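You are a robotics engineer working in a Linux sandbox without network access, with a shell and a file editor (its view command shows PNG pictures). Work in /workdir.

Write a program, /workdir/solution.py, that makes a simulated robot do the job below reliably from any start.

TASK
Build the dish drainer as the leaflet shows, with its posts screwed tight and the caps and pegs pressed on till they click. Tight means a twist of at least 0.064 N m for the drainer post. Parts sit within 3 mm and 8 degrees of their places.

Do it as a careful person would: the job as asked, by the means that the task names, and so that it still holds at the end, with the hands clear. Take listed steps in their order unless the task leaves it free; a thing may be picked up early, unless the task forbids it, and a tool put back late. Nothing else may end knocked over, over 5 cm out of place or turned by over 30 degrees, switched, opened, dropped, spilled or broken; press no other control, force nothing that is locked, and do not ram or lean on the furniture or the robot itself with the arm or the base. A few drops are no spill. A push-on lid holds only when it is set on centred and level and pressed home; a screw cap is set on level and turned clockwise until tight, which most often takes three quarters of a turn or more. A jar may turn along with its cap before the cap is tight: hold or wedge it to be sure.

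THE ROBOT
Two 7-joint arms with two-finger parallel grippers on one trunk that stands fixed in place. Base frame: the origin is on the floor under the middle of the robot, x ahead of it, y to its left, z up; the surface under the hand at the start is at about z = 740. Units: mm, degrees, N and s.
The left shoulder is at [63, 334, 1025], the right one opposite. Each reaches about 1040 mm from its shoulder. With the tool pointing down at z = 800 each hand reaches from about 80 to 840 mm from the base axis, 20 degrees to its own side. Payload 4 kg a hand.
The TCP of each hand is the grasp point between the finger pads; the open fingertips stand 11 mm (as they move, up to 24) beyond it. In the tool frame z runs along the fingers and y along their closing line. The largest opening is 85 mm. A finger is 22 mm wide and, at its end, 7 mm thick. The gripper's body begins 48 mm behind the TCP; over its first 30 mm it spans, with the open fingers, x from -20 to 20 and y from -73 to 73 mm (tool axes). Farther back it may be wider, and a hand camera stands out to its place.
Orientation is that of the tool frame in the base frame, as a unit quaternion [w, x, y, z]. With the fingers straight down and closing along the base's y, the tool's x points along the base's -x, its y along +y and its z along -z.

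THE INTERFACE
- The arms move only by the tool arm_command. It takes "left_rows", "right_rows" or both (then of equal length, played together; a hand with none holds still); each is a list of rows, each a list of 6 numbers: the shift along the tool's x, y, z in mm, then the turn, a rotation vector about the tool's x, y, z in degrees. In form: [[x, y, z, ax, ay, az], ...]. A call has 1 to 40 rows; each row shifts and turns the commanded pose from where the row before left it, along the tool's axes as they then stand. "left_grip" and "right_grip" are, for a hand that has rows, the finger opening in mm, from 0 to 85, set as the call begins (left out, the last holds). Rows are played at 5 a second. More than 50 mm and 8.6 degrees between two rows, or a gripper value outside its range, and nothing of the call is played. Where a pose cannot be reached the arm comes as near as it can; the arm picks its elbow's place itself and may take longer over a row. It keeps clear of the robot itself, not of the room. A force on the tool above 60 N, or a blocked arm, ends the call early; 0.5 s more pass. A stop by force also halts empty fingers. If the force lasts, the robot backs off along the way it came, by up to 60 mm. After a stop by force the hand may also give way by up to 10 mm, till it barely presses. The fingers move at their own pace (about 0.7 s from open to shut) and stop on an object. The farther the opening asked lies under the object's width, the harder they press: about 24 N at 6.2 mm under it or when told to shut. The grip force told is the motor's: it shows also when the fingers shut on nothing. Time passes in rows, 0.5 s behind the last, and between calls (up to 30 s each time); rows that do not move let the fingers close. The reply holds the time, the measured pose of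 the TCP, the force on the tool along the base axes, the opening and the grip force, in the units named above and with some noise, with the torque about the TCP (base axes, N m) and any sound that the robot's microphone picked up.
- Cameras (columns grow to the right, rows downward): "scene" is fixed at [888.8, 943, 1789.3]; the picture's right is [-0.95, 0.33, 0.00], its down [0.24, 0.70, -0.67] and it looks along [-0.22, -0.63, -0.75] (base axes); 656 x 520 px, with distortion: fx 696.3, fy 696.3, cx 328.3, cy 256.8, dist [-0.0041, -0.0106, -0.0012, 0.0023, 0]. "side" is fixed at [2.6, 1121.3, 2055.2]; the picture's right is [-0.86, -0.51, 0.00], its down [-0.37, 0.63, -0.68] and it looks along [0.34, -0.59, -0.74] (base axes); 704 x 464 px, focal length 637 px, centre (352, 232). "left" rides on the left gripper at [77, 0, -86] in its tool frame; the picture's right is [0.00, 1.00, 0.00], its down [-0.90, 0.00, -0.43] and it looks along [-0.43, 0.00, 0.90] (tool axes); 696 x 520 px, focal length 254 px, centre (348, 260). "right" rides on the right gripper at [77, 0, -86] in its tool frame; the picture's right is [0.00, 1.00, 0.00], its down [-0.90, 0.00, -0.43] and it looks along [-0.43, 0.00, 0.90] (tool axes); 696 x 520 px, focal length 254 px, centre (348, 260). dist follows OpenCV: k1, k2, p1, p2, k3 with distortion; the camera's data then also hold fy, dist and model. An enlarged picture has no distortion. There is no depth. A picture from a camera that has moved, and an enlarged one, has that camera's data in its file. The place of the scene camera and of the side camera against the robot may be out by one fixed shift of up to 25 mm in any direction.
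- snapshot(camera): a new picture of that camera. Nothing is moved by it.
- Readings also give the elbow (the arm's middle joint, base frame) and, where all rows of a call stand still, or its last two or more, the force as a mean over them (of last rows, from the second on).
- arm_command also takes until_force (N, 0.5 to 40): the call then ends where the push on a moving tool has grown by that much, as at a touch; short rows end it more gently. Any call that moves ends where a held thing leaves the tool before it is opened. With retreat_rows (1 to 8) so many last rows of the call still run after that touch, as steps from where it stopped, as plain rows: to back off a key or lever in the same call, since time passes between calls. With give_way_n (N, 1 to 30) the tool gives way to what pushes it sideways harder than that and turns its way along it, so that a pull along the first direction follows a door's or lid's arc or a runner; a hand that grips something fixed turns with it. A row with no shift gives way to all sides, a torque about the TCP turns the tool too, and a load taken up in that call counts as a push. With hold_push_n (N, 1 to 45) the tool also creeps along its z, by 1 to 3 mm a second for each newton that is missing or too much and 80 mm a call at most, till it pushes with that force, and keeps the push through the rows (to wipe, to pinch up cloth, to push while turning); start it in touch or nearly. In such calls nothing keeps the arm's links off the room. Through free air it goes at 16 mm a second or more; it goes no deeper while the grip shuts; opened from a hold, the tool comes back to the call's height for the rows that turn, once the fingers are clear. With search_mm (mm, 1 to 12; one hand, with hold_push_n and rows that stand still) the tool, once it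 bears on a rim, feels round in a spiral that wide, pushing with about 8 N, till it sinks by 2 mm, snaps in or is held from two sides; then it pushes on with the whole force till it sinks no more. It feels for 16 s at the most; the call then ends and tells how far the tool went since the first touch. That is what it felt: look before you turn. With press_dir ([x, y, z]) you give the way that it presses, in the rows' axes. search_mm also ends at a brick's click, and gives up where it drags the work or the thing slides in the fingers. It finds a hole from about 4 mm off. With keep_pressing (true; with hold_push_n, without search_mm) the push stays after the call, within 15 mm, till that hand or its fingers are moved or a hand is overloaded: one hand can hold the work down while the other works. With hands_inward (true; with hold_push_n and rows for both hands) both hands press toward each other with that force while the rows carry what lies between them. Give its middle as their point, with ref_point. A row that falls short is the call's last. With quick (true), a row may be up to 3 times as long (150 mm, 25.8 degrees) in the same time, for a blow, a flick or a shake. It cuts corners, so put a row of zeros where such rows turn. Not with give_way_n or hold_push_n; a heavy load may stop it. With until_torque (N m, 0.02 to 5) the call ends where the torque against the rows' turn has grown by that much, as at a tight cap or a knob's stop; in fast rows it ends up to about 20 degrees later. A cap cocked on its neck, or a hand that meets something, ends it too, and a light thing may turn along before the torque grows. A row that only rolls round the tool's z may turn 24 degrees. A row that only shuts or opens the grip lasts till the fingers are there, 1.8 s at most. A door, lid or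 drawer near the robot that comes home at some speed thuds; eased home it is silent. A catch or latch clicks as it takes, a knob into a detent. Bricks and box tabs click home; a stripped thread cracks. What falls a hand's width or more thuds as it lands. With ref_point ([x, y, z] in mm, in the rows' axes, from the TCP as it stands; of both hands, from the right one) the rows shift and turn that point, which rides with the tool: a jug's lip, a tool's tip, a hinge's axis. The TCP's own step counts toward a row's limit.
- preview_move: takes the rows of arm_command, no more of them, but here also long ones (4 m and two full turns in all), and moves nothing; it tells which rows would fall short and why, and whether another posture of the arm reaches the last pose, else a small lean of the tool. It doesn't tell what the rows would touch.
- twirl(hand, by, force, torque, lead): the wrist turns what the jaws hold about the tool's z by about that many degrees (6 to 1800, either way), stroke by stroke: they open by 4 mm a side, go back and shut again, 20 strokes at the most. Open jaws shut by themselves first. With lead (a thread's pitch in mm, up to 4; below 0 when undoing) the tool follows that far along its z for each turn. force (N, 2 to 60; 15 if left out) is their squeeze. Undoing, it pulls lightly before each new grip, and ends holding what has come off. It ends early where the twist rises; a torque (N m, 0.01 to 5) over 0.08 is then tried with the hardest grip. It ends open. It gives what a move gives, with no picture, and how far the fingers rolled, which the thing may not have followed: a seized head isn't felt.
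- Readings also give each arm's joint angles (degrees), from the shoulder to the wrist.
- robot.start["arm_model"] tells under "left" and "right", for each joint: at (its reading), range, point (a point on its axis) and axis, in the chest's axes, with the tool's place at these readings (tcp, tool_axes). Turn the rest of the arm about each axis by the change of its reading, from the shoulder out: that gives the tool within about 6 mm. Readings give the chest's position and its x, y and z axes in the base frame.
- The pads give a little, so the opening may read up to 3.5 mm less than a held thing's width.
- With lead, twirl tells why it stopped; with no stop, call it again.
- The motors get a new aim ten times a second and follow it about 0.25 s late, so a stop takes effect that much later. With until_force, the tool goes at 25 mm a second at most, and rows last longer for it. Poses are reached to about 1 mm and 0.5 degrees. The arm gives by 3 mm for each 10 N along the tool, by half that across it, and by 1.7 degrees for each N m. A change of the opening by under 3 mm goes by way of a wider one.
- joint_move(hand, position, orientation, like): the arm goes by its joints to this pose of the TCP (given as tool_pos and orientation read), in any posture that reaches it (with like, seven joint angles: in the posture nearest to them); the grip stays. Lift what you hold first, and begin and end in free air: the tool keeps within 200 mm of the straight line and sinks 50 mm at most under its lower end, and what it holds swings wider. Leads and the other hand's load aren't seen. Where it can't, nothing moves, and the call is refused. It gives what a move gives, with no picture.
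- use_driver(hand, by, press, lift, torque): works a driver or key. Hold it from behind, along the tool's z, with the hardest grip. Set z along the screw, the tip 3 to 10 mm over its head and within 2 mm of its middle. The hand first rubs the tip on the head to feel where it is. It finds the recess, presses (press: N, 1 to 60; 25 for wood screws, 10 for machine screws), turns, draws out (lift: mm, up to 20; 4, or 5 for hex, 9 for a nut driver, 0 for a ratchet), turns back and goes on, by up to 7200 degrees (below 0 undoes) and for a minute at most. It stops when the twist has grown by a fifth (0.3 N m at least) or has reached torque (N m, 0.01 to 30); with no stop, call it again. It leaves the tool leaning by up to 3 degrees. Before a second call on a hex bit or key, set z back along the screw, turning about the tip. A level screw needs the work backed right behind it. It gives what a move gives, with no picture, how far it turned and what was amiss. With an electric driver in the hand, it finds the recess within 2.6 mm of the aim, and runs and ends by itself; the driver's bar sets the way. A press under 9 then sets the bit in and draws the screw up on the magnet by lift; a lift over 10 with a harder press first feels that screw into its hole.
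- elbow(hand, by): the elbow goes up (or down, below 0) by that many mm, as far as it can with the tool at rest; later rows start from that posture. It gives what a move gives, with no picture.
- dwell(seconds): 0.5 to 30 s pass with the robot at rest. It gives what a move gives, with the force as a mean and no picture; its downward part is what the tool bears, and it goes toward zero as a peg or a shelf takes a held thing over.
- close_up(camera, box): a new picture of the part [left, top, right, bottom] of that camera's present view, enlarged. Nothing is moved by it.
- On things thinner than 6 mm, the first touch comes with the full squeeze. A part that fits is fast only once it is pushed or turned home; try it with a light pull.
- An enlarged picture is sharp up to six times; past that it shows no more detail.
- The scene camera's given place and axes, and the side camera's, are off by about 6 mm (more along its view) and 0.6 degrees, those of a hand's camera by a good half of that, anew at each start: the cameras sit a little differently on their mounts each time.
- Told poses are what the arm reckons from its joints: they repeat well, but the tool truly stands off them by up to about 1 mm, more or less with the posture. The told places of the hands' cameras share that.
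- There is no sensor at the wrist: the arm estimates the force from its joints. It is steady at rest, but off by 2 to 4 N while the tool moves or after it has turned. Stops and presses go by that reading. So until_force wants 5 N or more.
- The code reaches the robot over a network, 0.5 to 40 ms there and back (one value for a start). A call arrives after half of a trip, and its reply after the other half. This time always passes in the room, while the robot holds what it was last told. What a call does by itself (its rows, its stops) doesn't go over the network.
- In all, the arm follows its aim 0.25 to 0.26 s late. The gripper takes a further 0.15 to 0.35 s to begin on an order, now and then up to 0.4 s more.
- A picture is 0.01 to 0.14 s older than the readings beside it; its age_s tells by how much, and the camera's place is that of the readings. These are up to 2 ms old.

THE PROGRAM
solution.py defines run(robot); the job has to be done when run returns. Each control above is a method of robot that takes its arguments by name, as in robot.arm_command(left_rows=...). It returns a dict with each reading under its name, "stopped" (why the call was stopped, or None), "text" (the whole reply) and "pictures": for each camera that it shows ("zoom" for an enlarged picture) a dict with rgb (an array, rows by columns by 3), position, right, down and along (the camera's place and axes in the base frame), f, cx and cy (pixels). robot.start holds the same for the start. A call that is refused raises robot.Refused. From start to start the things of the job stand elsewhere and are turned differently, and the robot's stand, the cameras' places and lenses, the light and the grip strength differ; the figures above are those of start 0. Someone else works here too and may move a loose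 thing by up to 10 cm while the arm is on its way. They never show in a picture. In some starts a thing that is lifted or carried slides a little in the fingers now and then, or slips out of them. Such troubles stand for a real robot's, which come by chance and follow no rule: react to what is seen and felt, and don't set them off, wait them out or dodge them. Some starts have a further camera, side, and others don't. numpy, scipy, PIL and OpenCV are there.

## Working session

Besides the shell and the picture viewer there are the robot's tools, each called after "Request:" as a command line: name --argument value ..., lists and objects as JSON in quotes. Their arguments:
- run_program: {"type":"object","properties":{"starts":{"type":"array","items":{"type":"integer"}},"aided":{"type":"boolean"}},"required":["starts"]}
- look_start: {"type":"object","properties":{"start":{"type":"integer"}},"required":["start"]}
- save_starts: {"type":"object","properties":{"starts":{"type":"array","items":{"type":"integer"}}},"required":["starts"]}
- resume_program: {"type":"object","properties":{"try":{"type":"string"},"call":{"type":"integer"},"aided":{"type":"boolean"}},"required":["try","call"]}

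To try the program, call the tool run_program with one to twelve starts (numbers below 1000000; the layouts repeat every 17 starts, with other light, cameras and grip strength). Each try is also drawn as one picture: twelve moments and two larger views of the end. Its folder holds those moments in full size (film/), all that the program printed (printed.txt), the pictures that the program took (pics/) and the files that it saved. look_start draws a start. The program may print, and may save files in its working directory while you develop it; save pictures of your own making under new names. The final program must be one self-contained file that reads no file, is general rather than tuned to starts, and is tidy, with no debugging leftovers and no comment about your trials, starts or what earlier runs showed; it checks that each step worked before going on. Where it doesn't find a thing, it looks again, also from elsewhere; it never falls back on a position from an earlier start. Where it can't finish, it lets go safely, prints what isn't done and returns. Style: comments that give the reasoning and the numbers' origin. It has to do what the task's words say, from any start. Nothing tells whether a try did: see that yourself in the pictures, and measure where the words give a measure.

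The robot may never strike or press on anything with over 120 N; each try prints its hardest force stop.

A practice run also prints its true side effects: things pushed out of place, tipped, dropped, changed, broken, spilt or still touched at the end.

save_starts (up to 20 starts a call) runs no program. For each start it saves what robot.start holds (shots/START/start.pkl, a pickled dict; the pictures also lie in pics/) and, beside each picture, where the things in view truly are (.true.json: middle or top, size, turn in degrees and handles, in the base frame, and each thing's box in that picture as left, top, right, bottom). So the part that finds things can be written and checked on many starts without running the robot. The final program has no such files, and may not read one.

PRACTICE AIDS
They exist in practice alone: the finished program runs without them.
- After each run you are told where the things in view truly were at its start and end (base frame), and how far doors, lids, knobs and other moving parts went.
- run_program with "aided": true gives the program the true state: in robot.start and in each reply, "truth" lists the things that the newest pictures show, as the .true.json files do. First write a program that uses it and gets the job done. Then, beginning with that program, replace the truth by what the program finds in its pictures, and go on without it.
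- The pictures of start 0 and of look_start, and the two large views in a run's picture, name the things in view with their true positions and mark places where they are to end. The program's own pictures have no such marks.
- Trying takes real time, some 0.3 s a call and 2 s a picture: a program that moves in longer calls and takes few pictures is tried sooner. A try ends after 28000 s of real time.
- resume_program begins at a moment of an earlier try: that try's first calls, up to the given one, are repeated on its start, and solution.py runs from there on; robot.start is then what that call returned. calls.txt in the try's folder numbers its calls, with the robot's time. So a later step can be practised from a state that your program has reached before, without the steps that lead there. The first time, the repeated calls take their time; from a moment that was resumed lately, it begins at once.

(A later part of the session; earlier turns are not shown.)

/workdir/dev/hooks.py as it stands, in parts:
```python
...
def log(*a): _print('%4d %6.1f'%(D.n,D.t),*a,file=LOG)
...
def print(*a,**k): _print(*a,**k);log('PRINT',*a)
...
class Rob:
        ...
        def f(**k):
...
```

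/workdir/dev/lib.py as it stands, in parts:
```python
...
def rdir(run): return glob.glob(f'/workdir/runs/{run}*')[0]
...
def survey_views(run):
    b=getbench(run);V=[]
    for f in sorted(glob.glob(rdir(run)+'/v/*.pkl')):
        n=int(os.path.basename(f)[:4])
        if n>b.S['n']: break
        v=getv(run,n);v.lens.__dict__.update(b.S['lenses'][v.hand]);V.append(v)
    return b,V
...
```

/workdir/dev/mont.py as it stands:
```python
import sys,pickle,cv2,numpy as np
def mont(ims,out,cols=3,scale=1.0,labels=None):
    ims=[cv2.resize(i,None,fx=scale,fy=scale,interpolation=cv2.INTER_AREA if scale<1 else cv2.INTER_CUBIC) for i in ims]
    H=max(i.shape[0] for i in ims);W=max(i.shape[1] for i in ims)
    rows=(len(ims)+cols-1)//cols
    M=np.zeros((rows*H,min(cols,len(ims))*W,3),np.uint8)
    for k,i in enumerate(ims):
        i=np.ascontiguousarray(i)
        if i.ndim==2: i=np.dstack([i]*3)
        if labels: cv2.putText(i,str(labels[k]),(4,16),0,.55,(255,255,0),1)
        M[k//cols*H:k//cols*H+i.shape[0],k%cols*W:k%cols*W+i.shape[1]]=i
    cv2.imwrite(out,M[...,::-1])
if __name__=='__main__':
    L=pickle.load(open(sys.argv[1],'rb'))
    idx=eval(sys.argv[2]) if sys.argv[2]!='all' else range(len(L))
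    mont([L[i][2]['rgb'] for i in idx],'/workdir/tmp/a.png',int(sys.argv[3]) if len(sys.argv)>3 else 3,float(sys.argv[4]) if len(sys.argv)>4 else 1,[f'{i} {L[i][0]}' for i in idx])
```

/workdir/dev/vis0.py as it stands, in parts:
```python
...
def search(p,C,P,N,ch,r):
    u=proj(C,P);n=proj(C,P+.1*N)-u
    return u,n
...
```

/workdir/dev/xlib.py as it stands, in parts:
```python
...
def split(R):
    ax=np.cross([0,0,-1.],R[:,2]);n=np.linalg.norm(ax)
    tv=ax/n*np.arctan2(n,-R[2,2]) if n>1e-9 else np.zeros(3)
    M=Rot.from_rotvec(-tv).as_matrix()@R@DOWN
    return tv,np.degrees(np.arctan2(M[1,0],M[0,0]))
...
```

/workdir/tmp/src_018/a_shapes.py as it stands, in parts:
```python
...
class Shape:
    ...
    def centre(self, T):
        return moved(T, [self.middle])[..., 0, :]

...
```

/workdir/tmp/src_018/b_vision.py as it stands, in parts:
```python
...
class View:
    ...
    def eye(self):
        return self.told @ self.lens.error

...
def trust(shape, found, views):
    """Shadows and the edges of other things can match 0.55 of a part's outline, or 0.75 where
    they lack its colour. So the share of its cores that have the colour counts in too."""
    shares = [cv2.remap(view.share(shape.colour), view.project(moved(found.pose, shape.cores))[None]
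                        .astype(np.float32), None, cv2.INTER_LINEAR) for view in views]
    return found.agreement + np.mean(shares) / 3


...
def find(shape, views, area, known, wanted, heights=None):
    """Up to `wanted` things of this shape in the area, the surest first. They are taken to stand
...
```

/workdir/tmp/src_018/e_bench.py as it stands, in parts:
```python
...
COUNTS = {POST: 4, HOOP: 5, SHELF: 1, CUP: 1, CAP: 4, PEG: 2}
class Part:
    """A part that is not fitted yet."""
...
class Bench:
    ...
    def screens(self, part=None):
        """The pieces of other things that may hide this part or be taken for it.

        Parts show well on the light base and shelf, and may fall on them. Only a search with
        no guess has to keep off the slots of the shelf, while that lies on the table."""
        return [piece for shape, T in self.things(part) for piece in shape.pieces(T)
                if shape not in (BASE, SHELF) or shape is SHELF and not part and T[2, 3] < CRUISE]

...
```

```bash
cd /workdir && cat src/f_job.py
```

```text
# ---------------------------------------------------------------------------- the job

# seats:   poses on the base
# entry:   how far above its seat a part first meets the drainer
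# entered: a part that is lower than this has found its holes or pins
# force:   what pushes it home; it is less than makes it slide in the fingers
Step = namedtuple("Step", "shape seats entry entered force")
STEPS = (
    Step(HOOP, [pose((x, 0, 12)) @ spin(90) for x, _, _ in HOLES[::2]], 15.3, 11, 12),
    Step(POST, [pose((x, y, 18)) for x, y, _ in STUDS], 8.5, 5.8, 8),
    Step(SHELF, [SHELF_SEAT], 18, 12, 5),
    Step(CAP, [SHELF_SEAT @ pose((x, y, 4)) for x in (49, -49) for y in (-88, 88)], 14, 10, 20),
    Step(PEG, [SHELF_SEAT @ pose((0, y, 4)) for y in (-63, 63)], 10, 6.5, 20),
    Step(CUP, [SHELF_SEAT @ pose((0, 0, -58))], 62, 50, 5),
)
CLICKING = (CAP, PEG)
# A third over the 0.064 N m asked for; above 0.08, twirl also tries it with its hardest grip.
TIGHT = 0.085
# The stud's thread has a pitch of 1 mm and takes three turns. Strokes give it half a turn more,
# or a whole one where twirl cannot finish the work.
PITCH, WINDING, CRANKING = 1, 1250, 1500
TRIES = 6


def stable_rests(shape):
    """A hoop has to lie, as it can't stand on its own; a cup is never set upside down."""
    return shape.rests[1:] if shape is HOOP else shape.rests[:2]


class Job:
    """Takes the parts to their seats."""

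    def __init__(self, robot):
        self.arms = Arms(robot)
        self.bench = Bench(self.arms)
        self.hand, self.part = HANDS[0], None       # the hand and the part in work
        self.held = self.width = None               # its pose in the tool frame, and its width
        self.clicks = 0                             # the count of clicks before it went on
        self.seats = {}                             # for each shape, in the order of filling

    @property
    def tool(self):
        return self.arms.tool(self.hand)

    @property
    def clicked(self):
        return self.arms.clicks > self.clicks

    def miss(self, seat, T):
        """How far a part at this pose is from its seat: sideways, upward, and in its lean."""
        offset = inverse(self.bench.base @ seat) @ T
        return norm(offset[:2, 3]), offset[2, 3], lean_of(offset)

    def sits(self, seat, T, height=4):
        """Whether a part is in its seat. The seat allows it less play than this, and a part
        that has missed it stands on a rim, 8 mm or more too high."""
        aside, above, lean = self.miss(seat, T)
        return aside < 4 and above < height and lean < 7

    # -- choosing

    def prepare(self):
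        """Surveys the table, and settles from which end each row of seats is filled."""
        self.bench.survey()
        for step in STEPS:
            self.seats[step.shape] = max(step.seats, step.seats[::-1],
                                         key=functools.partial(self.ease, step))

    def ease(self, step, seats):
        """Rates an order of seats. Starting far from the parts, little is carried over what is
        fitted. But a fallen hoop can only be brought by a slanted hand, from the side of the
        empty holes, so for hoops the choice of grips at the last seat counts."""
        bench, goals = self.bench, self.bench.base @ np.array(seats)
        if step.shape is not HOOP:
            return sum(norm(goals[0, :3, 3] - part.centre) for part in bench.parts(step.shape))
        terrain = Terrain(bench.ground, bench.things() + [(HOOP, goal) for goal in goals[:-1]])
        slanted = np.array([each.tool for each in GRIPS[HOOP][0][len(SLANTS):]])
        tools = combined(goals[-1] @ spin(EITHER_WAY), slanted)
        return np.isfinite([place_costs(hand, tools, 6, terrain, step.entry)
                            for hand in HANDS]).sum()

    def choose(self, shape, goal):
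        """Picks the next part and has a fresh look at it: one that is at the goal already or in
        the way on the drainer, else one that has given no trouble, stands upright and is near."""
        def trouble(part):
            distance = norm(part.pose[:3, 3] - goal[:3, 3])
            in_the_way = (np.abs(moved(inverse(bench.base), [part.centre])) < (170, 120, 250)).all()
            return distance > 30, part.tries - 2 * in_the_way, lean_of(part.pose) > 10, distance

        bench, parts = self.bench, self.bench.parts(shape)
        self.part = (bench.locate(min(parts, key=trouble)) if parts
                     else bench.seek(shape, bench.look_round()))
        if self.part is None:
            raise Setback(f"no {shape.name} was found")
        self.part.tries += 1

    def free_places(self, rests, hands):
        """Poses for the part on the bare table or tray, with room all round and in good reach of
        each of these hands in turn; those between the arms come first."""
        shape, heights = self.part.shape, self.bench.terrain(self.part).heights
        level = sum(distance_to(np.abs(heights - z) > 1.5) for z in (TABLE, TRAY_FLOOR))
        room = np.minimum(level, distance_to(self.bench.traps(self.part)) - 15) - shape.radius
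        spots = CORNER + CELL * np.moveaxis(np.indices(GRID), 0, -1)
        costs = np.where(room > 4, norm(spots - MIDDLE) - 4 * np.minimum(room, 55), np.inf)
        places = []
        for hand in hands * 6:
            own = np.where(np.abs(norm(spots - SHOULDER[hand][:2]) - 490) < 190, costs, np.inf)
            if np.isfinite(own.min()):
                spot = spots.reshape(-1, 2)[own.argmin()]
                costs[around(spot, 100) > 0] = np.inf
                ground = pose((*spot, heights[cell_of(spot)]))
                places += [ground @ spin(yaw) @ pose(shape.centre(rest) * (-1, -1, 0)) @ rest
                           for rest, period in rests for yaw in range(0, max(period, 1), 45)]
        return places

    def plan(self, goal, entry):
        """A move to the goal, else to a place from which there is one, else just out, else None."""
        part, shape, terrain = self.part, self.part.shape, self.bench.terrain(self.part)
        tools = {hand: self.arms.tool(hand) for hand in HANDS}
        first, again = itertools.tee(grasps(shape, part.pose, terrain, part.failed))
        move = plan_move(shape, first, goal, terrain, tools, entry)
        if move:
            return move
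        options = list(again)
        for place in self.free_places(stable_rests(shape), HANDS):
            move = plan_move(shape, options, place, terrain, tools, 0)
            onward = grasps(shape, place, terrain)
            if move and plan_move(shape, onward, goal, terrain, tools, entry):
                return move
        return plan_rescue(shape, part.pose, terrain, part.failed)

    def plan_push(self):
        """A push that gives the part more room, or None. A part in its rack must not be pushed."""
        bench, part = self.bench, self.part
        if part.shape in (HOOP, POST) and lean_of(part.pose) < 15:
            return None
        return best_push(part.shape, part.pose, bench.terrain(part), bench.terrain(), bench.table)

    # -- taking and carrying

    def take(self, move):
        arms, bench, part, shape = self.arms, self.bench, self.part, self.part.shape
        self.hand = hand = move.hand
        held, opening = inverse(move.pick) @ part.pose, min(move.grip.width + move.gap, 85)
        tips = moved(move.pick, gripper_points(round(opening))[0])[:, 2].min()
        rise = moved(part.pose, shape.vertices)[:, 2].max() + 15 - tips
        part.failed.append(move)
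        bench.move(hand, raised(move.pick, rise), opening)

        # A last look, in case the part has been moved while the hand was on its way.
        view = arms.look(hand, moved(part.pose, shape.vertices))
        found = fit(shape, part.pose, [view], (1.5, 1.5, 0.3, 0.3, 0.3, 1),
                    known=bench.screens(part))
        if found.seen > 10:
            if found.agreement < 0.45 or norm(shape.centre(found.pose) - part.centre) > 5:
                raise Setback(f"the {shape.name} is not where it was")
            part.pose = found.pose
        pick = part.pose @ inverse(held)
        arms.settle(hand, raised(pick, rise), 1)
        arms.lower(hand, rise, SLOW)
        if self.tool[2, 3] - pick[2, 3] > 4:
            raise Setback(f"the fingers met something above the {shape.name}")

        # The fingers centre the part along their closing line, and only along that.
        self.held, self.width = inverse(self.tool) @ part.pose, move.grip.width
        self.held[1, 3] -= (inverse(self.tool) @ pick)[1, 3]
        bench.busy = hand
        arms.set_fingers(hand, 0)
        self.check_hold()
        part.failed.pop()
        # The rack's holes are 15 mm deep; the part is drawn out slowly so that it doesn't jam.
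        arms.follow(hand, [raised(self.tool, 24)], SLOW)
        self.check_hold()

    def push(self, hand, first, shift):
        """Pushes the part with the shut fingers, starting from the pose `first`."""
        arms, part = self.arms, self.part
        self.hand = hand
        self.bench.move(hand, raised(first, 40), 0)
        arms.settle(hand, raised(first, 30), 1)
        arms.lower(hand, 30, SLOW)
        if self.tool[2, 3] - first[2, 3] > 6:
            raise Setback(f"the fingers met something beside the {part.shape.name}")
        first = self.tool
        arms.play(hand, rows_through(np.array([first, shift @ first]), SLOW), until_force=TOUCH)
        part.pose, part.failed = pose(self.tool[:3, 3] - first[:3, 3]) @ part.pose, []
        arms.rise(hand, 45)

    def check_hold(self):
        """The pads give by up to 3.5 mm; empty fingers read under 0.8 mm."""
        self.part.pose = self.tool @ self.held
        if not max(self.width - 4.5, 0.8) < self.arms.opening(self.hand) < self.width + 3:
            raise Setback(f"the {self.part.shape.name} is not in the fingers")

    def carry(self, goals, entry, height):
        """Brings the held part to this height over the nearest goal that it can be set on."""
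        bench, part = self.bench, self.part
        place = plan_place(self.hand, self.tool, part.shape, self.held, self.width, goals,
                           bench.terrain(part), entry) if goals else None
        if place is None:
            raise Setback(f"held like this, the {part.shape.name} does not get to its place")
        place = raised(place, height)
        distance, angle = apart(self.tool, place)
        if distance > 30 or angle > 20:
            bench.move(self.hand, place, part=part, held=self.held)
        else:
            self.arms.settle(self.hand, place)
        self.check_hold()

    def look_at_held(self):
        """Measures how the part sits in the fingers, and where the drainer is."""
        part, shape = self.part, self.part.shape
        self.check_hold()
        views, known = self.bench.close_views(self.hand, part), self.bench.screens(part)
        # A cap's outline hardly shows how it is turned; the grasp tells that better.
        turns = np.array([1.5, 2.5, 1]) * (0.3 if shape is CAP else 1)
        found = fit(shape, part.pose, views, (2, 0.5, 1.5, *turns), self.tool, known)
        if found.agreement < 0.75:
            # It may have slid: down, or round the line between the pads.
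            pads = self.tool @ pose((0, 0, finger_reach(self.width) - 12))
            guesses = [raised(pads @ pose(turn=(0, swing, 0)) @ inverse(pads) @ part.pose, -drop)
                       for swing in ((0,) if shape is CAP else (0, 12, -12, 30, -30))
                       for drop in (0, 8, 16)]
            slid = max((fit(shape, guess, views, (4, 0.8, 4, *2 * turns), self.tool, known)
                        for guess in guesses), key=merit)
            if slid.agreement > found.agreement + 0.15:
                found = slid
        if found.agreement > 0.45:
            part.pose, self.held = found.pose, inverse(self.tool) @ found.pose

    def let_go(self):
        self.part.pose = self.tool @ self.held
        self.arms.set_fingers(self.hand, self.width + LEAVE_GAP)
        self.bench.busy = None
        self.arms.rise(self.hand, 45)

    def put_down(self, places):
        self.carry(places, 0, 20)
        self.arms.lower(self.hand, 21)
        self.let_go()

    # -- fitting

    def hover(self, step, seat):
        goal = self.bench.base @ seat
        self.carry([goal], step.entry, step.entry + 25)
        self.bench.post_watcher(self.hand, self.part, step.shape.centre(raised(goal, step.entry)))

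    def insert(self, step, seat):
        """Lowers the held part into its seat and presses it down."""
        arms, hand = self.arms, self.hand

        def height():
            return self.miss(seat, self.tool @ self.held)[1]

        self.hover(step, seat)
        for _ in range(6):
            self.look_at_held()
            aside, _, lean = self.miss(seat, self.part.pose)
            if aside > 5 or lean > 5:
                self.hover(step, seat)
                continue
            self.carry([self.bench.base @ seat], step.entry, step.entry + 6)
            self.clicks = arms.clicks
            arms.lower(hand, height() + 1)
            if height() > step.entered:
                arms.press(hand, 8, 2, search_mm=4)
            if height() < step.entered:
                if not self.clicked:
                    arms.press(hand, step.force, 2)
                # It may have slid in the fingers instead. A click rules that out, and so does
                # the cup's long way down; the other parts are looked at.
                if step.shape in (HOOP, POST, SHELF):
                    self.look_at_held()
                self.check_hold()
                if self.clicked or self.sits(seat, self.part.pose, step.entered):
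                    return
            arms.rise(hand, step.entry + 25 - height())
        raise Setback(f"the {step.shape.name} does not enter its seat")

    def bring(self, step, seat):
        """Takes the part to its seat, if need be by way of a place where it is gripped anew."""
        goal = self.bench.base @ seat
        for _ in range(4):
            move = self.plan(goal, step.entry)
            push = self.plan_push() if move is None or len(self.part.failed) > 2 else None
            if push:
                self.push(*push)
            elif move is None:
                raise Setback(f"the fingers can't get at the {step.shape.name}")
            elif move.goal is goal:
                self.take(move)
                self.insert(step, seat)
                self.let_go()
                return
            else:
                self.take(move)
                if move.goal is None:
                    self.set_aside()
                else:
                    self.put_down([move.goal])
            if not self.bench.examine(self.part):
                raise Setback(f"the {step.shape.name} did not stay as it was set down")
        raise Setback(f"the {step.shape.name} still lies awkwardly")

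    def press_home(self, shape, seat):
        """Presses a part on its pin with the shut fingertips, harder if it doesn't click."""
        arms, bench, goal = self.arms, self.bench, self.bench.base @ seat
        top, terrain = shape.vertices[:, 2].max(), bench.terrain(self.part)
        for slant, hand in itertools.product(SLANTS, (self.hand, OTHER[self.hand])):
            touch = inverse(grip((0, 0, top), 0, 0, slant).tool)
            place = plan_place(hand, arms.tool(hand), shape, touch, 0, [goal], terrain, 1)
            if place is not None:
                self.hand = hand
                bench.move(hand, raised(place, 22), 0)
                arms.settle(hand, raised(place, 18))
                arms.lower(hand, 20)
                for force in (30, 45):
                    if not self.clicked:
                        arms.press(hand, force, 2)
                arms.rise(hand, 45)
                arms.set_fingers(hand, 40)
                return
        raise Setback(f"no hand can press on the {shape.name}")

    def wind(self, stroke, angle, squeezed, pace):
        """Turns the post by at least this angle, stroke by stroke. Once it is tight the pads
        slide on it, so the squeeze limits the twist."""
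        arms, hand = self.arms, self.hand
        turning = raised(stroke, -np.arange(len(stroke)) * 10 / 360 * PITCH)
        for count in range(int(np.ceil(angle / 10 / (len(stroke) - 1)))):
            if count:
                arms.follow(hand, stroke[::-1], pace, rest=1)
            arms.settle(hand, stroke[0], 1.2)
            try:
                arms.set_fingers(hand, squeezed)
                if not 9.5 < arms.opening(hand) < 17:
                    raise Setback("the post is not between the fingers")
                arms.follow(hand, self.tool @ inverse(stroke[0]) @ turning, pace)
            finally:
                arms.set_fingers(hand, 14 + LEAVE_GAP)

    def screw(self, seat):
        """Turns the post on its stud clockwise; tells whether the wrist felt it get tight."""
        arms, post = self.arms, self.part
        post.pose = pose((*post.pose[:2, 3], TABLE + seat[2, 3]))
        hand, stroke = plan_stroke(post.pose, self.bench.terrain(post), self.hand)
        if hand is None:
            raise Setback("no hand can turn the post")
        self.hand, upright = hand, lean_of(stroke[0]) > 177
        self.bench.move(hand, raised(stroke[0], 45), 14 + LEAVE_GAP)
        if arms.lower(hand, 42, SLOW):
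            raise Setback("the fingers met something above the post")
        self.bench.strayed = True
        if upright:
            # twirl's strokes are short and slow, so it only does the end.
            self.wind(stroke, WINDING, 9, BRISK)
            third = len(stroke) // 3
            arms.follow(hand, stroke[:third:-1], BRISK, rest=1)
            arms.settle(hand, stroke[third + 1], 1)
            for _ in range(3):
                arms.call("twirl", hand=hand, by=720, force=20, torque=TIGHT, lead=PITCH)
                if "rose to the torque" in arms.now["text"]:
                    break
            else:
                raise Setback("the post does not get tight")
        else:
            self.wind(stroke, CRANKING, 0, STEADY)
        arms.rise(hand, 45)
        return upright

    def confirm(self, seat, height):
        """Checks that the part is in its seat: from where the hands are, else from closer by."""
        bench, part = self.bench, self.part
        views = bench.close_views(self.hand, part)
        part.pose = bench.base @ seat
        found = fit(part.shape, part.pose, views, (2, 2, 3, 2, 2, 2), known=bench.screens(part))
        if not (found.agreement > 0.6 and self.sits(seat, found.pose, height)
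                or bench.examine(part) and self.sits(seat, part.pose, height)):
            raise Setback(f"the {part.shape.name} is not home in its seat")

    def install(self, step, number):
        """One try at filling a seat."""
        bench, shape, seat = self.bench, step.shape, self.seats[step.shape][number]
        self.recover()
        self.choose(shape, bench.base @ seat)
        # After a setback the part may be in its seat already. A post may have been turned and
        # must stay there; a cap or peg that has not clicked is taken off and set on anew.
        seated = self.sits(seat, self.part.pose, step.entered)
        if not seated or shape in CLICKING and not self.clicked:
            self.bring(step, seat)
        if shape in CLICKING:
            if not self.clicked:
                self.press_home(shape, seat)
            if not self.clicked:
                raise Setback(f"the {shape.name} does not click")
        elif shape is POST and not self.screw(seat):
            # With no twist to go by, the height has to tell: a loose post stands 3 mm higher.
            self.confirm(seat, 1.8)
        else:
            self.confirm(seat, 4)
        bench.loose.remove(self.part)
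        bench.fitted.append((shape, seat))
        self.part, self.clicks = None, self.arms.clicks

    def check_clicks(self):
        """If a cap or peg was heard to come off later on, all are pressed once more."""
        clicking = [(shape, seat) for shape, seat in self.bench.fitted if shape in CLICKING]
        for shape, seat in clicking:
            self.clicks = self.arms.clicks
            if self.clicks < len(clicking):
                self.press_home(shape, seat)
        if self.arms.clicks < len(clicking):
            raise Setback("a cap or peg has come loose")

    # -- setbacks

    def set_aside(self):
        """Frees the hand. What it holds is set down as it lies best. Where the fingertips stand
        out too far for that, it is let go just above the table, and at the worst right here."""
        arms, shape = self.arms, self.part.shape
        turns = [rest for rest, _ in stable_rests(shape)] + [self.tool @ self.held]
        for rests in stable_rests(shape), [(shape.set_down(T, 14), 360) for T in turns]:
            with contextlib.suppress(Setback):
                self.check_hold()
                self.put_down(self.free_places(rests, (self.hand,)))
            if not self.bench.busy:
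                return
        if arms.opening(self.hand) > 0.8:
            arms.lower(self.hand, self.tool[2, 3] - TABLE, SLOW)
        self.let_go()

    def recover(self):
        """Puts things in order after a setback, and finds out where they are now."""
        if self.bench.busy:
            self.set_aside()
        if self.bench.strayed:
            self.bench.seek_drainer()
        part, self.part = self.part, None
        if part is not None:
            self.bench.locate(part)

    def persist(self, action):
        """Tries an action anew after each setback; tells whether it was done."""
        for _ in range(TRIES):
            try:
                action()
                return True
            # The other two come from sums on a picture that shows nothing to work on.
            except (Setback, ValueError, cv2.error) as setback:
                print(f"Setback: {setback}.")
        return False

    def withdraw(self):
        """Ends with empty hands, well clear of the work."""
        if self.bench.busy:
            self.set_aside()
        for hand in HANDS:
            self.bench.move(hand, PARKED[hand])

    def build(self):
        """Does the tasks in their order, and returns the names of those that are left."""
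        tasks = [("finding the parts", self.prepare)]
        tasks += [(f"{step.shape.name} {number + 1}", functools.partial(self.install, step, number))
                  for step in STEPS for number in range(len(step.seats))]
        tasks += [("making sure of the clicks", self.check_clicks)]
        while tasks and self.persist(tasks[0][1]):
            tasks.pop(0)
        if not self.persist(self.withdraw):
            tasks.append(("getting the hands clear", self.withdraw))
        return [name for name, _ in tasks]


def run(robot):
    left = Job(robot).build()
    print("Not done: " + ", ".join(left) + "." if left else "The dish drainer is built.")
```

```bash
cd /workdir && cat dev/lib.py && cat dev/t54.py && cat dev/t55.py && cat dev/t53.py && cat dev/hooks.py
```

```text
import pickle,json,time,sys,glob,gzip,os
for f in sorted(glob.glob('/workdir/src/[a-f]_*.py')): exec(compile(open(f).read(),f,'exec'))
sys.path.insert(0,'/workdir/dev')
from mont import mont
np.set_printoptions(precision=2,suppress=True,linewidth=170)
SH={s.name:s for s in (BASE,HOOP,POST,CAP,PEG,CUP,SHELF,LEAFLET)}
def rdir(run): return glob.glob(f'/workdir/runs/{run}*')[0]
def getv(run,n):
    d=pickle.load(open(f'{rdir(run)}/v/{n:04d}.pkl','rb'));v=View.__new__(View);v.__dict__=d
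    l=Lens();l.__dict__=d['lens'];v.lens=l;resign(v);return v
def getf(run,k):
    F=pickle.load(open(f'{rdir(run)}/f/{k:04d}.pkl','rb'));V=[]
    for n,told,extra,err in F['views']:
        v=getv(run,n);v.told=told;v.hand_pieces=v.hand_pieces[:len(v.hand_pieces)]+list(extra);v.lens.error=err;V.append(v)
    F['views']=V;F['shape']=SH.get(F['shape']) or Shape('x','dark',[TRAY],marks=F['marks'],screens=F.get('screens',()));F['known']=[k.astype(float) for k in F['known']];return F
def draw(view,items,known=(),mask=True):
    im=view.rgb.copy()
    if mask:
        for c in cv2.findContours(view.fingers,cv2.RETR_LIST,cv2.CHAIN_APPROX_NONE)[0]: cv2.drawContours(im,[c],-1,(0,120,255),1)
    for shape,T in items:
        line=outline(shape,T,view,known)
        if len(line.points)<2: continue
        e,ok=find_edges(view,line,T,1.2)
        for u,k in zip(view.project(moved(T,line.points)),ok): cv2.circle(im,tuple(int(round(v)) for v in u),1,(0,255,0) if k else (255,255,0),-1)
    return im
def truth(s):
    D={}
    for f in glob.glob(f'/workdir/shots/{s%17}/pics/*.true.json'):
        for t in json.load(open(f))['things']: D[(t['name'],tuple(t['centre']))]=t
    return list(D.values())
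def getbench(run,n=None):
    f=sorted(glob.glob(rdir(run)+'/state*.gz'))[0] if n is None else f'{rdir(run)}/state{n:04d}.gz'
    S=pickle.load(gzip.open(f));b=Bench(None);b.table,b.ground,b.base,b.leaflet=S['table'],S['ground'],S['base'],S['leaflet']
    b.loose=[Part(SH[n],T) for n,T in S['loose']];b.fitted=[(SH[n],T) for n,T in S['fitted']];b.S=S;return b
def survey_views(run):
    b=getbench(run);V=[]
    for f in sorted(glob.glob(rdir(run)+'/v/*.pkl')):
        n=int(os.path.basename(f)[:4])
        if n>b.S['n']: break
        v=getv(run,n);v.lens.__dict__.update(b.S['lenses'][v.hand]);V.append(v)
    return b,V
RUNS14=['014_start17','014_start20','014_start24','014_start33']
def resign(v):
    light,red,warm=v.layers();v.signs=np.dstack([-light,(red-warm/2)/(light+12),red])
exec(open('/workdir/dev/lib.py').read())
run=sys.argv[1];b,V=survey_views(run)
V=[v for v in V if v.focal<260 and v.eye[2,3]>1090];print([v.n for v in V])
b.loose=[p for p in b.loose if p.shape is not PEG]
known=b.screens();ev=Evidence(V,'dark',known)
G=candidates(PEG,ev,PEG.rests[:1],LEVELS[:2],b.table,7)
for T in G: print(T[:3,3],[round(float(ev.at(c[2])[cell_of(c)]),2) for c in moved(T,PEG.cores)])
ims=[np.uint8(np.dstack([im,im,1-valid])*255) for v,im,valid in ev.images if v.hand=='right']
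ims.append(np.uint8(np.dstack([ev.at(775)*255]*3)[::-1,::-1]))
mont(ims,'/workdir/tmp/a.png',4,.7)
exec(open('/workdir/dev/lib.py').read());import re
for d in sorted(glob.glob('/workdir/runs/01[478]*')):
    run=os.path.basename(d)
    L=open(d+'/log.txt').read();P=[np.array(list(map(float,m.split()))) for m in re.findall(r'examine True peg c\[([^\]]*)\] lean 0',L)]
    if not P: continue
    b,V=survey_views(run);V=[v for v in V if v.focal<260 and v.eye[2,3]>1090]
    rows=[]
    for v in V:
        light,red,warm=v.layers();w=2*int(v.focal/25)+1;ar=cv2.morphologyEx(light,cv2.MORPH_CLOSE,np.ones((w,w)));sh=v.share('dark');fg=v.fingers
        for c in P[:2]:
            pts=c+np.outer([-25,-15,0,15,25],UP)
            if not 20<(c-v.eye[:3,3])@v.eye[:3,2]<600: continue
            uv=np.rint(v.project(pts)).astype(int)
            for x,y in uv:
                if 3<x<692 and 3<y<516 and not fg[y,x] and light[y,x]<45: rows.append((v.hand=='right',light[y,x],red[y,x],ar[y,x],red[y,x]/(light[y,x]+7),(light[y,x]+3)/(ar[y,x]+3),sh[y,x]))
    R=np.array(rows,float);v=[v for v in V if v.hand=='right'][0];light,red,warm=v.layers();t=v.share('table')>.9
    print(run,len(R),'light/red/around/ratio/rel/share',np.median(R[:,1:],0),'ratio p10,90',np.percentile(R[:,4],[10,90]),'table light %.0f ratio %.2f'%(np.median(light[t]),np.median((red/(light+7))[t])),v.lens.white)
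exec(open('/workdir/dev/lib.py').read())
run=sys.argv[1];b,V=survey_views(run)
ims=[];lab=[]
for v in V:
    if v.hand=='right':
        ims.append(draw(v,[(PEG,p.pose) for p in b.parts(PEG)],mask=False));lab.append('%d %s'%(v.n,v.eye[:3,3].round()))
mont(ims,'/workdir/tmp/a.png',4,.7,lab)


# ======== DEV HOOKS
import pickle, os, time, sys, json, traceback, inspect, gzip
np.set_printoptions(precision=1, suppress=True, linewidth=200)
class D: n=0; t=0; pic=0; job=None; fit=0; views=[]; quiet=0; t0=time.time(); takes={}
LOG=open('log.txt','w',buffering=1)
def log(*a): _print('%4d %6.1f'%(D.n,D.t),*a,file=LOG)
_print=print
def print(*a,**k): _print(*a,**k);log('PRINT',*a)
def ps(T): return '%s %s'%(T[:3,3],turn_of(T))
def tl(T):
    t,y=tilt_and_yaw(T);return '%s y%.0f t%s'%(T[:3,3],y,t[:2].round())
class Rob:
    def __init__(s,r): s.r=r;s.start=r.start;s.Refused=r.Refused
    def __getattr__(s,name):
        def f(**k):
            r=getattr(s.r,name)(**k);D.n+=1
            if name not in('snapshot','close_up'):
                D.t=r['t'];h=k.get('hand') or ('left' if 'left_rows' in k else 'right')
                ex=[l for l in r['text'].split('\n') if not l.startswith(('left_','right_','chest','t:')) and 'joints allow' not in l]
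                w,x,y,z=r[h+'_orientation'];T=pose(r[h+'_tool_pos'],Rotation.from_quat([x,y,z,w]).as_rotvec(degrees=True))
                st=[fr.function for fr in inspect.stack(0)[2:9] if fr.function not in('ask','call','play','follow')][:2]
                log(h[0],'/'.join(st),len(k.get(h+'_rows',[])) or name,{a:b for a,b in k.items() if a in('hold_push_n','search_mm',h+'_grip')} or '',tl(T),'F',r[h+'_contact_force'],'w',r[h+'_gripper_width'],r[h+'_finger_force'],'j7 %.0f ey %.0f j1 %.0f'%(r[h+'_joint angles'][6],r[h+'_elbow'][1],r[h+'_joint angles'][0]),'!! '+' | '.join(ex) if ex else '')
            elif 'heard' in r['text']: log('picture !!',r['text'][-80:])
            return r
        return f
_look=Arms.look
def look(s,hand,points=None):
    v=_look(s,hand,points);v.n=D.n;v.hand=hand
    os.makedirs('v',exist_ok=True)
    pickle.dump(v.__dict__|{'lens':v.lens.__dict__,'signs':None},open('v/%04d.pkl'%D.n,'wb'))
    log('look',hand,'f%.0f'%v.focal);return v
Arms.look=look
SH={s.name:s for s in (BASE,HOOP,POST,CAP,PEG,CUP,SHELF,LEAFLET)}
_fit=fit
def fit(shape,guess,views,spread,axes=None,known=()):
    f=_fit(shape,guess,views,spread,axes,known);who=inspect.stack(0)[1].function
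    if who=='<genexpr>': who='slid'
    if who not in('find','find_drainer','refit_cap'):
        D.fit+=1;d=shape.centre(f.pose)-shape.centre(guess);r=turn_of(f.pose@inverse(guess))
        if axes is not None: d,r=d@axes[:3,:3],r@axes[:3,:3]
        log('  fit#%d'%D.fit,who,shape.name,[v.n for v in views],'a%.2f n%d'%(f.agreement,f.count),'c',shape.centre(f.pose),'lean %.1f'%lean_of(f.pose),'d',d,r)
        os.makedirs('f',exist_ok=True)
        pickle.dump(dict(shape=shape.name,marks=shape.marks if shape.name not in SH else None,screens=shape.screens,guess=guess,views=[(v.n,v.told,v.hand_pieces[8:],v.lens.error) for v in views],spread=spread,axes=axes,known=[k.astype(np.float32) for k in known],pose=f.pose),open('f/%04d.pkl'%D.fit,'wb'))
    return f
def fs(shape,f): return 'a%.2f n%d c%s lean %.0f'%(f.agreement,f.count,shape.centre(f.pose),lean_of(f.pose))
_find=find
def find(shape,views,area,known,wanted,heights=None):
    t=time.time();fallen=heights is not None;r=_find(shape,views,area,known,wanted,heights)
    log('  find',shape.name,fallen,[v.n for v in views][:4],'%.0fs'%(time.time()-t),' | '.join(fs(shape,f) for f in r));return r
find.__name__='find'
def wrap(cls,name,show):
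    old=getattr(cls,name)
    def new(s,*a,**k):
        t=time.time();r=old(s,*a,**k);log('  >',name,show(s,r,*a,**k),'%.0fs'%(time.time()-t) if name=='plan' else '');return r
    setattr(cls,name,new)
wrap(Bench,'examine',lambda s,r,p:'%s %s c%s lean %.0f yaw %.0f'%(r,p.shape.name,p.centre,lean_of(p.pose),yaw_of(p.pose)))
wrap(Bench,'find_drainer',lambda s,r,*a:'%s %s'%(r,r and ps(s.base)))
wrap(Job,'plan_push',lambda s,m:m and (m[0],tl(m[1]),m[2][:3,3]))
wrap(Job,'plan',lambda s,m,goal,entry:m and (m.hand,round(m.cost,1),m.goal is goal or ('RESCUE' if m.goal is None else ps(m.goal)),tl(m.pick),ps(inverse(s.part.pose)@m.pick),m.gap))
wrap(Job,'sits',lambda s,r,seat,T,h=4:'%s %s %s'%(inspect.stack(0)[2].function,r,np.array(s.miss(seat,T))))
def state(j):
    b=j.bench
    return dict(n=D.n,table=b.table,ground=b.ground,base=b.base,leaflet=b.leaflet,loose=[(p.shape.name,p.pose) for p in b.loose],fitted=[(s.name,T) for s,T in b.fitted],lenses={h:l.__dict__ for h,l in j.arms.lenses.items()},clicks=j.arms.clicks,seats={k.name:v for k,v in j.seats.items()})
def restore(j,S):
    b=j.bench;b.table,b.ground,b.base,b.leaflet=S['table'],S['ground'],S['base'],S['leaflet'];D.n=S['n']
    b.loose=[Part(SH[n],T) for n,T in S['loose']];b.fitted=[(SH[n],T) for n,T in S['fitted']];j.clicks=j.arms.clicks=S.get('clicks',0)
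    for h in HANDS: j.arms.lenses[h].__dict__.update(S['lenses'][h])
    D.skip=len(b.fitted);j.prepare=lambda:None;j.seats={SH[k]:v for k,v in S['seats'].items()} if 'seats' in S else {t.shape:t.seats for t in STEPS}
D.skip=0
_install=Job.install
class Stop(BaseException): pass
def install(s,step,seat):
    D.number=seat
    if D.skip: D.skip-=1;return
    pickle.dump(state(s),gzip.open('state%04d.gz'%D.n,'wb'))
    log('==== install',step.shape.name,len(s.bench.fitted),'real %.0f'%(time.time()-D.t0))
    if not s.bench.fitted: log('parts',*['\n      %s %s lean %.0f'%(p.shape.name,p.centre,lean_of(p.pose)) for p in s.bench.loose],'\n base',ps(s.bench.base),'leaflet',ps(s.bench.leaflet),[ps(l.error) for l in s.arms.lenses.values()])
    if len(s.bench.fitted)>=CFG.get('stop',99): raise Stop
    if step.shape.name in CFG.get('omit',()): return
    if CFG.get('flip')==len(s.bench.fitted):
        CFG['flip']=None
        for h in HANDS:
            s.bench.move(h,PARKED[h]);n=s.arms.now;J=n[h+'_joint angles'];log('flip from',J)
            s.arms.call('joint_move',hand=h,position=n[h+'_tool_pos'],orientation=n[h+'_orientation'],like=[150,-5,-170,J[3],0,J[5],J[6]]);log('flipped',s.arms.now[h+'_joint angles'])
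    return _install(s,step,seat)
Job.install=install
_take=Job.take
D.pending=D.frac=None;D.dropped=[]
def take(s,move):
    _take(s,move);key=(s.part.shape.name,D.number)
    if list(CFG.get('drop',{}).get(key[0],())).count(D.number)>D.dropped.count(key):
        D.dropped.append(key);g=np.random.default_rng([int(abs(s.tool[0,3]*1000)),CFG.get('seed',0)]);D.frac=g.uniform(*CFG.get('frac',(0.05,1)))
Job.take=take
_travel=Arms.travel
def travel(s,hand,way,terrain,opening=None,load=None):
    if load is not None and D.frac is not None:
        D.pending=int(D.frac*(len(rows_through(flight(hand,way,terrain,round(s.opening(hand)),load),LADEN))+1));D.frac=None
    return _travel(s,hand,way,terrain,opening,load)
Arms.travel=travel
_follow=Arms.follow
def follow(s,hand,poses,pace,opening=None,rest=0):
    j=D.job
    if D.pending is not None and j.bench.busy==hand:
        rows=rows_through(np.array([s.tool(hand),*poses]),pace)
        if len(rows)>D.pending:
            k,D.pending=D.pending,None
            if k: s.play(hand,rows[:k])
            log('DROP',j.part.shape.name,'at',j.part.shape.centre(s.tool(hand)@j.held))
            s.play(hand,rows[k:k+4],j.width+7);s.set_fingers(hand,0)
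            raise Setback('injected drop')
        D.pending-=len(rows)
    return _follow(s,hand,poses,pace,opening,rest)
Arms.follow=follow
_let=Job.let_go
def let_go(s): D.pending=D.frac=None;_let(s)
Job.let_go=let_go
_persist=Job.persist
def persist(s,action):
    def act():
        try: action()
        except (ValueError,cv2.error): print('FAULT',traceback.format_exc()[-700:]);raise
    r=_persist(s,act)
    if not r and CFG.get('goon'): print('GAVE UP, going on');return True
    return r
Job.persist=persist
_init=Job.__init__
def init(s,robot):
    _init(s,Rob(robot));D.job=s
    for k,v in enumerate(CFG.get('variants',())):
        try: os.close(os.open('/workdir/tmp/claim_%s_%d'%(CFG['tag'],k),os.O_CREAT|os.O_EXCL))
        except OSError: continue
        CFG.update(v);break
    log('CFG',{k:v for k,v in CFG.items() if k!='variants'})
    if CFG.get('resume'): restore(s,pickle.load(gzip.open(CFG['resume'])))
Job.__init__=init
_run=run
def run(robot):
    try: _run(robot)
    except Stop: pass
    except Exception: _print(traceback.format_exc()[-900:]);log(traceback.format_exc())
    print('end t %.0f real %.0f calls %d'%(D.t,time.time()-D.t0,D.n))
```

```bash
cd /workdir && cat > dev/t56.py <<'EOF'
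# survey finds again, for many runs:  t56.py SHAPES RUN...
exec(open('/workdir/dev/lib.py').read());import re
names=sys.argv[1].split(',')
for run in sys.argv[2:]:
    b,V=survey_views(run)
    L=open(rdir(run)+'/log.txt').read()
    m=re.search(r'find post False',L);last=int(L[:m.start()].split('\n')[-1].split()[0])
    V=[v for v in V if v.focal<260 and v.n<=last and v.eye[2,3]>1030]
    b.loose=[];out=[]
    for shape,count in COUNTS.items():
        if shape.name in names or True:
            found=b.standing(shape,V,count) if hasattr(b,'standing') else find(shape,V,b.table,b.screens(),count)
            b.loose+=[Part(shape,e.pose) for e in found]
            if shape.name in names: out.append('%s: '%shape.name+' | '.join('a%.2f n%d t%.2f %s'%(f.agreement,f.count,trust(shape,f,V),shape.centre(f.pose).round().astype(int)) for f in found))
    print(run,len(V),'\n    '+'\n    '.join(out),flush=True)
EOF
time python3 dev/t56.py post,hoop,shelf,cup,cap,peg 018_start12 018_start44
```

```text
018_start12 14 
    post: a0.85 n195 t1.00 [575 312 812] | a0.86 n172 t1.01 [575 257 812] | a0.84 n119 t0.97 [575 422 812] | a0.76 n129 t0.89 [575 367 813]
    hoop: a0.88 n510 t1.07 [455 298 788] | a0.88 n407 t1.04 [455 382 788] | a0.86 n411 t1.02 [455 340 788] | a0.87 n376 t1.00 [455 424 788] | a0.82 n397 t0.97 [455 256 789]
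    shelf: a0.90 n1197 t1.05 [ 460 -268  768]
    cup: a0.70 n188 t0.80 [ 730 -417  784]
    cap: a0.88 n65 t1.05 [293 418 753] | a0.70 n71 t0.84 [692 289 752] | a0.79 n52 t0.93 [540 389 760] | a0.80 n46 t0.94 [325 515 753]
    peg: a0.67 n22 t0.69 [ 939 -667  777] | a0.61 n18 t0.64 [ 952 -673  782]
018_start44 14 
    post: a0.71 n210 t0.89 [675 272 812] | a0.67 n182 t0.84 [675 217 812] | a0.65 n152 t0.80 [675 107 812] | a0.50 n119 t0.65 [675 162 812]
    hoop: a0.87 n448 t1.05 [555 273 787] | a0.84 n409 t1.01 [555 231 787] | a0.84 n383 t1.00 [555 147 788] | a0.81 n410 t0.99 [555 189 788] | a0.83 n368 t0.98 [555 106 788]
    shelf: a0.88 n301 t0.93 [ 681 -542  760]
    cup: a0.74 n255 t0.89 [ 404 -412  783]
    cap: a0.89 n75 t1.04 [442  -3 752] | a0.87 n73 t1.03 [661 403 751] | a0.88 n62 t1.03 [566 394 751] | a0.65 n67 t0.76 [709 161 759]
    peg: a0.82 n147 t0.97 [ 409 -208  777] | a0.85 n79 t0.92 [ 784 -386  776]
real	1m23.195s
user	1m25.479s
sys	0m1.485s
```

```bash
cd /workdir && grep -h "find .* False" runs/01[478]*/log.txt | awk '{print}' | sed 's/c\[[^]]*\] lean [0-9]*//g' | cut -c1-170 | grep -v peg | sort -k4,4 | head -120
```

```text
  73   93.1   find cap False [3, 6, 11, 14] 6s a0.74 n82  | a0.77 n66  | a0.68 n70  | a0.73 n59 
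  73  101.3   find cap False [3, 6, 11, 14] 10s a0.78 n95  | a0.77 n72  | a0.70 n63  | a0.59 n58 
  74   89.1   find cap False [3, 6, 11, 15] 12s a0.87 n87  | a0.88 n82  | a0.88 n74  | a0.84 n75 
  74   92.0   find cap False [3, 6, 11, 15] 15s a0.89 n75  | a0.87 n73  | a0.88 n62  | a0.65 n67 
  74   96.7   find cap False [3, 6, 11, 15] 15s a0.78 n99  | a0.87 n70  | a0.76 n80  | a0.72 n42 
  74   99.4   find cap False [4, 7, 12, 15] 9s a0.70 n72  | a0.73 n55  | a0.69 n56  | a0.66 n54 
  77  105.5   find cap False [3, 6, 11, 15] 15s a0.81 n73  | a0.74 n76  | a0.75 n47  | a0.60 n60 
  78   99.5   find cap False [9, 12, 17, 20] 5s a0.94 n102  | a0.91 n73  | a0.89 n55  | a0.75 n52 
  80  101.3   find cap False [3, 6, 14, 19] 17s a0.91 n101  | a0.90 n97  | a0.80 n66  | a0.84 n59 
  85  109.8   find cap False [9, 12, 20, 25] 4s a0.94 n103  | a0.85 n100  | a0.88 n83  | a0.91 n45 
  86  108.7   find cap False [9, 12, 20, 25] 7s a0.89 n80  | a0.90 n53  | a0.71 n37  | a0.63 n29 
  86  109.2   find cap False [8, 11, 20, 25] 4s a0.89 n41  | a0.81 n47  | a0.87 n41  | a0.85 n38 
  87  112.4   find cap False [10, 13, 21, 26] 9s a0.83 n88  | a0.80 n59  | a0.66 n29  | a0.49 n23 
  87  116.3   find cap False [9, 12, 20, 25] 7s a0.84 n87  | a0.82 n48  | a0.80 n35  | a0.71 n31 
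  90  119.2   find cap False [12, 15, 23, 28] 7s a0.88 n65  | a0.70 n71  | a0.79 n52  | a0.80 n46 
 101  174.0   find cap False [14, 24, 38, 43] 2s a0.83 n85  | a0.76 n79  | a0.80 n66  | a0.78 n46 
  73   93.1   find cup False [3, 6, 11, 14] 5s a0.70 n185 
  73  101.3   find cup False [3, 6, 11, 14] 7s a0.80 n151 
  74   89.1   find cup False [3, 6, 11, 15] 12s a0.68 n104 
  74   92.0   find cup False [3, 6, 11, 15] 10s a0.74 n255 
  74   96.7   find cup False [3, 6, 11, 15] 14s a0.77 n239 
  74   99.4   find cup False [4, 7, 12, 15] 9s a0.81 n136 
  77  105.5   find cup False [3, 6, 11, 15] 11s a0.82 n162 
  78   99.5   find cup False [9, 12, 17, 20] 6s a0.67 n210 
  80  101.3   find cup False [3, 6, 14, 19] 12s a0.82 n205 
  85  109.8   find cup False [9, 12, 20, 25] 5s a0.79 n262 
  86  108.7   find cup False [9, 12, 20, 25] 7s a0.68 n190 
  86  109.2   find cup False [8, 11, 20, 25] 4s a0.83 n294 
  87  112.4   find cup False [10, 13, 21, 26] 10s a0.84 n234 
  87  116.3   find cup False [9, 12, 20, 25] 8s a0.82 n253 
  90  119.2   find cup False [12, 15, 23, 28] 6s a0.70 n188 
 101  174.0   find cup False [14, 24, 38, 43] 2s a0.74 n299 
  73   93.1   find hoop False [3, 6, 11, 14] 6s a0.82 n509  | a0.78 n513  | a0.78 n490  | a0.76 n489  | a0.79 n386 
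  73  101.3   find hoop False [3, 6, 11, 14] 33s a0.87 n499  | a0.87 n464  | a0.85 n465  | a0.85 n463  | a0.85 n454 
  74   89.1   find hoop False [3, 6, 11, 15] 25s a0.89 n459  | a0.88 n447  | a0.87 n447  | a0.87 n407  | a0.87 n343 
  74   92.0   find hoop False [3, 6, 11, 15] 9s a0.87 n448  | a0.84 n409  | a0.84 n383  | a0.81 n410  | a0.83 n368 
  74   96.7   find hoop False [3, 6, 11, 15] 14s a0.86 n506  | a0.87 n471  | a0.87 n458  | a0.88 n429  | a0.88 n371 
  74   99.4   find hoop False [4, 7, 12, 15] 26s a0.84 n544  | a0.83 n490  | a0.86 n422  | a0.82 n436  | a0.85 n383 
  77  105.5   find hoop False [3, 6, 11, 15] 21s a0.87 n527  | a0.86 n504  | a0.90 n419  | a0.88 n437  | a0.91 n374 
  78   99.5   find hoop False [9, 12, 17, 20] 9s a0.86 n516  | a0.85 n489  | a0.88 n442  | a0.85 n457  | a0.88 n421 
  80  101.3   find hoop False [3, 6, 14, 19] 11s a0.88 n445  | a0.89 n393  | a0.92 n358  | a0.89 n372  | a0.93 n317 
  85  109.8   find hoop False [9, 12, 20, 25] 11s a0.89 n474  | a0.92 n371  | a0.94 n357  | a0.90 n385  | a0.93 n330 
  86  108.7   find hoop False [9, 12, 20, 25] 33s a0.89 n464  | a0.87 n419  | a0.90 n353  | a0.88 n333  | a0.87 n304 
  86  109.2   find hoop False [8, 11, 20, 25] 12s a0.89 n481  | a0.92 n375  | a0.91 n360  | a0.94 n323  | a0.91 n333 
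  87  112.4   find hoop False [10, 13, 21, 26] 32s a0.88 n425  | a0.88 n388  | a0.82 n386  | a0.89 n324  | a0.87 n298 
  87  116.3   find hoop False [9, 12, 20, 25] 32s a0.89 n491  | a0.90 n378  | a0.89 n373  | a0.90 n337  | a0.90 n299 
  90  119.2   find hoop False [12, 15, 23, 28] 37s a0.88 n510  | a0.88 n407  | a0.86 n411  | a0.87 n376  | a0.82 n397 
 101  174.0   find hoop False [14, 24, 38, 43] 29s a0.85 n553  | a0.84 n455  | a0.83 n392  | a0.81 n289  | a0.77 n306 
  73   93.1   find post False [3, 6, 11, 14] 3s a0.76 n213  | a0.72 n170  | a0.67 n190  | a0.65 n167 
  73  101.3   find post False [3, 6, 11, 14] 22s a0.85 n211  | a0.78 n178  | a0.81 n150  | a0.76 n154 
  74   89.1   find post False [3, 6, 11, 15] 12s a0.86 n262  | a0.73 n191  | a0.68 n171  | a0.68 n142 
  74   92.0   find post False [3, 6, 11, 15] 3s a0.71 n210  | a0.67 n182  | a0.65 n152  | a0.50 n119 
  74   96.7   find post False [3, 6, 11, 15] 6s a0.77 n210  | a0.75 n180  | a0.70 n200  | a0.72 n155 
  74   99.4   find post False [4, 7, 12, 15] 12s a0.79 n165  | a0.78 n166  | a0.76 n160  | a0.68 n142 
  77  105.5   find post False [3, 6, 11, 15] 7s a0.88 n153  | a0.77 n172  | a0.83 n142  | a0.83 n134 
  78   99.5   find post False [9, 12, 17, 20] 3s a0.86 n180  | a0.79 n176  | a0.75 n178  | a0.80 n148 
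  80  101.3   find post False [3, 6, 14, 19] 6s a0.87 n188  | a0.87 n154  | a0.81 n176  | a0.72 n125 
  85  109.8   find post False [9, 12, 20, 25] 5s a0.88 n184  | a0.84 n121  | a0.90 n103  | a0.90 n104 
  86  108.7   find post False [9, 12, 20, 25] 15s a0.86 n159  | a0.83 n134  | a0.86 n106  | a0.89 n94 
  86  109.2   find post False [8, 11, 20, 25] 7s a0.89 n197  | a0.85 n108  | a0.85 n103  | a0.74 n115 
  87  112.4   find post False [10, 13, 21, 26] 16s a0.77 n182  | a0.75 n150  | a0.77 n135  | a0.72 n142 
  87  116.3   find post False [9, 12, 20, 25] 17s a0.83 n172  | a0.83 n93  | a0.79 n93  | a0.70 n104 
  90  119.2   find post False [12, 15, 23, 28] 18s a0.85 n195  | a0.86 n172  | a0.84 n119  | a0.76 n129 
 101  174.0   find post False [14, 24, 38, 43] 21s a0.83 n242  | a0.81 n243  | a0.83 n189  | a0.82 n155 
  73   93.1   find shelf False [3, 6, 11, 14] 36s a0.90 n1049 
  73  101.3   find shelf False [3, 6, 11, 14] 119s a0.96 n841 
  74   89.1   find shelf False [3, 6, 11, 15] 121s a0.94 n960 
  74   92.0   find shelf False [3, 6, 11, 15] 58s a0.88 n301 
  74   96.7   find shelf False [3, 6, 11, 15] 160s a0.94 n1059 
  74   99.4   find shelf False [4, 7, 12, 15] 188s a0.95 n1159 
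  77  105.5   find shelf False [3, 6, 11, 15] 168s a0.94 n1057 
  78   99.5   find shelf False [9, 12, 17, 20] 67s a0.89 n1180 
  80  101.3   find shelf False [3, 6, 14, 19] 118s a0.95 n1173 
  85  109.8   find shelf False [9, 12, 20, 25] 63s a0.95 n953 
  86  108.7   find shelf False [9, 12, 20, 25] 143s a0.91 n1219 
  86  109.2   find shelf False [8, 11, 20, 25] 53s a0.94 n1022 
  87  112.4   find shelf False [10, 13, 21, 26] 137s a0.92 n1277 
  87  116.3   find shelf False [9, 12, 20, 25] 125s a0.92 n1091 
  90  119.2   find shelf False [12, 15, 23, 28] 159s a0.90 n1197 
 101  174.0   find shelf False [14, 24, 38, 43] 69s a0.89 n683 
```

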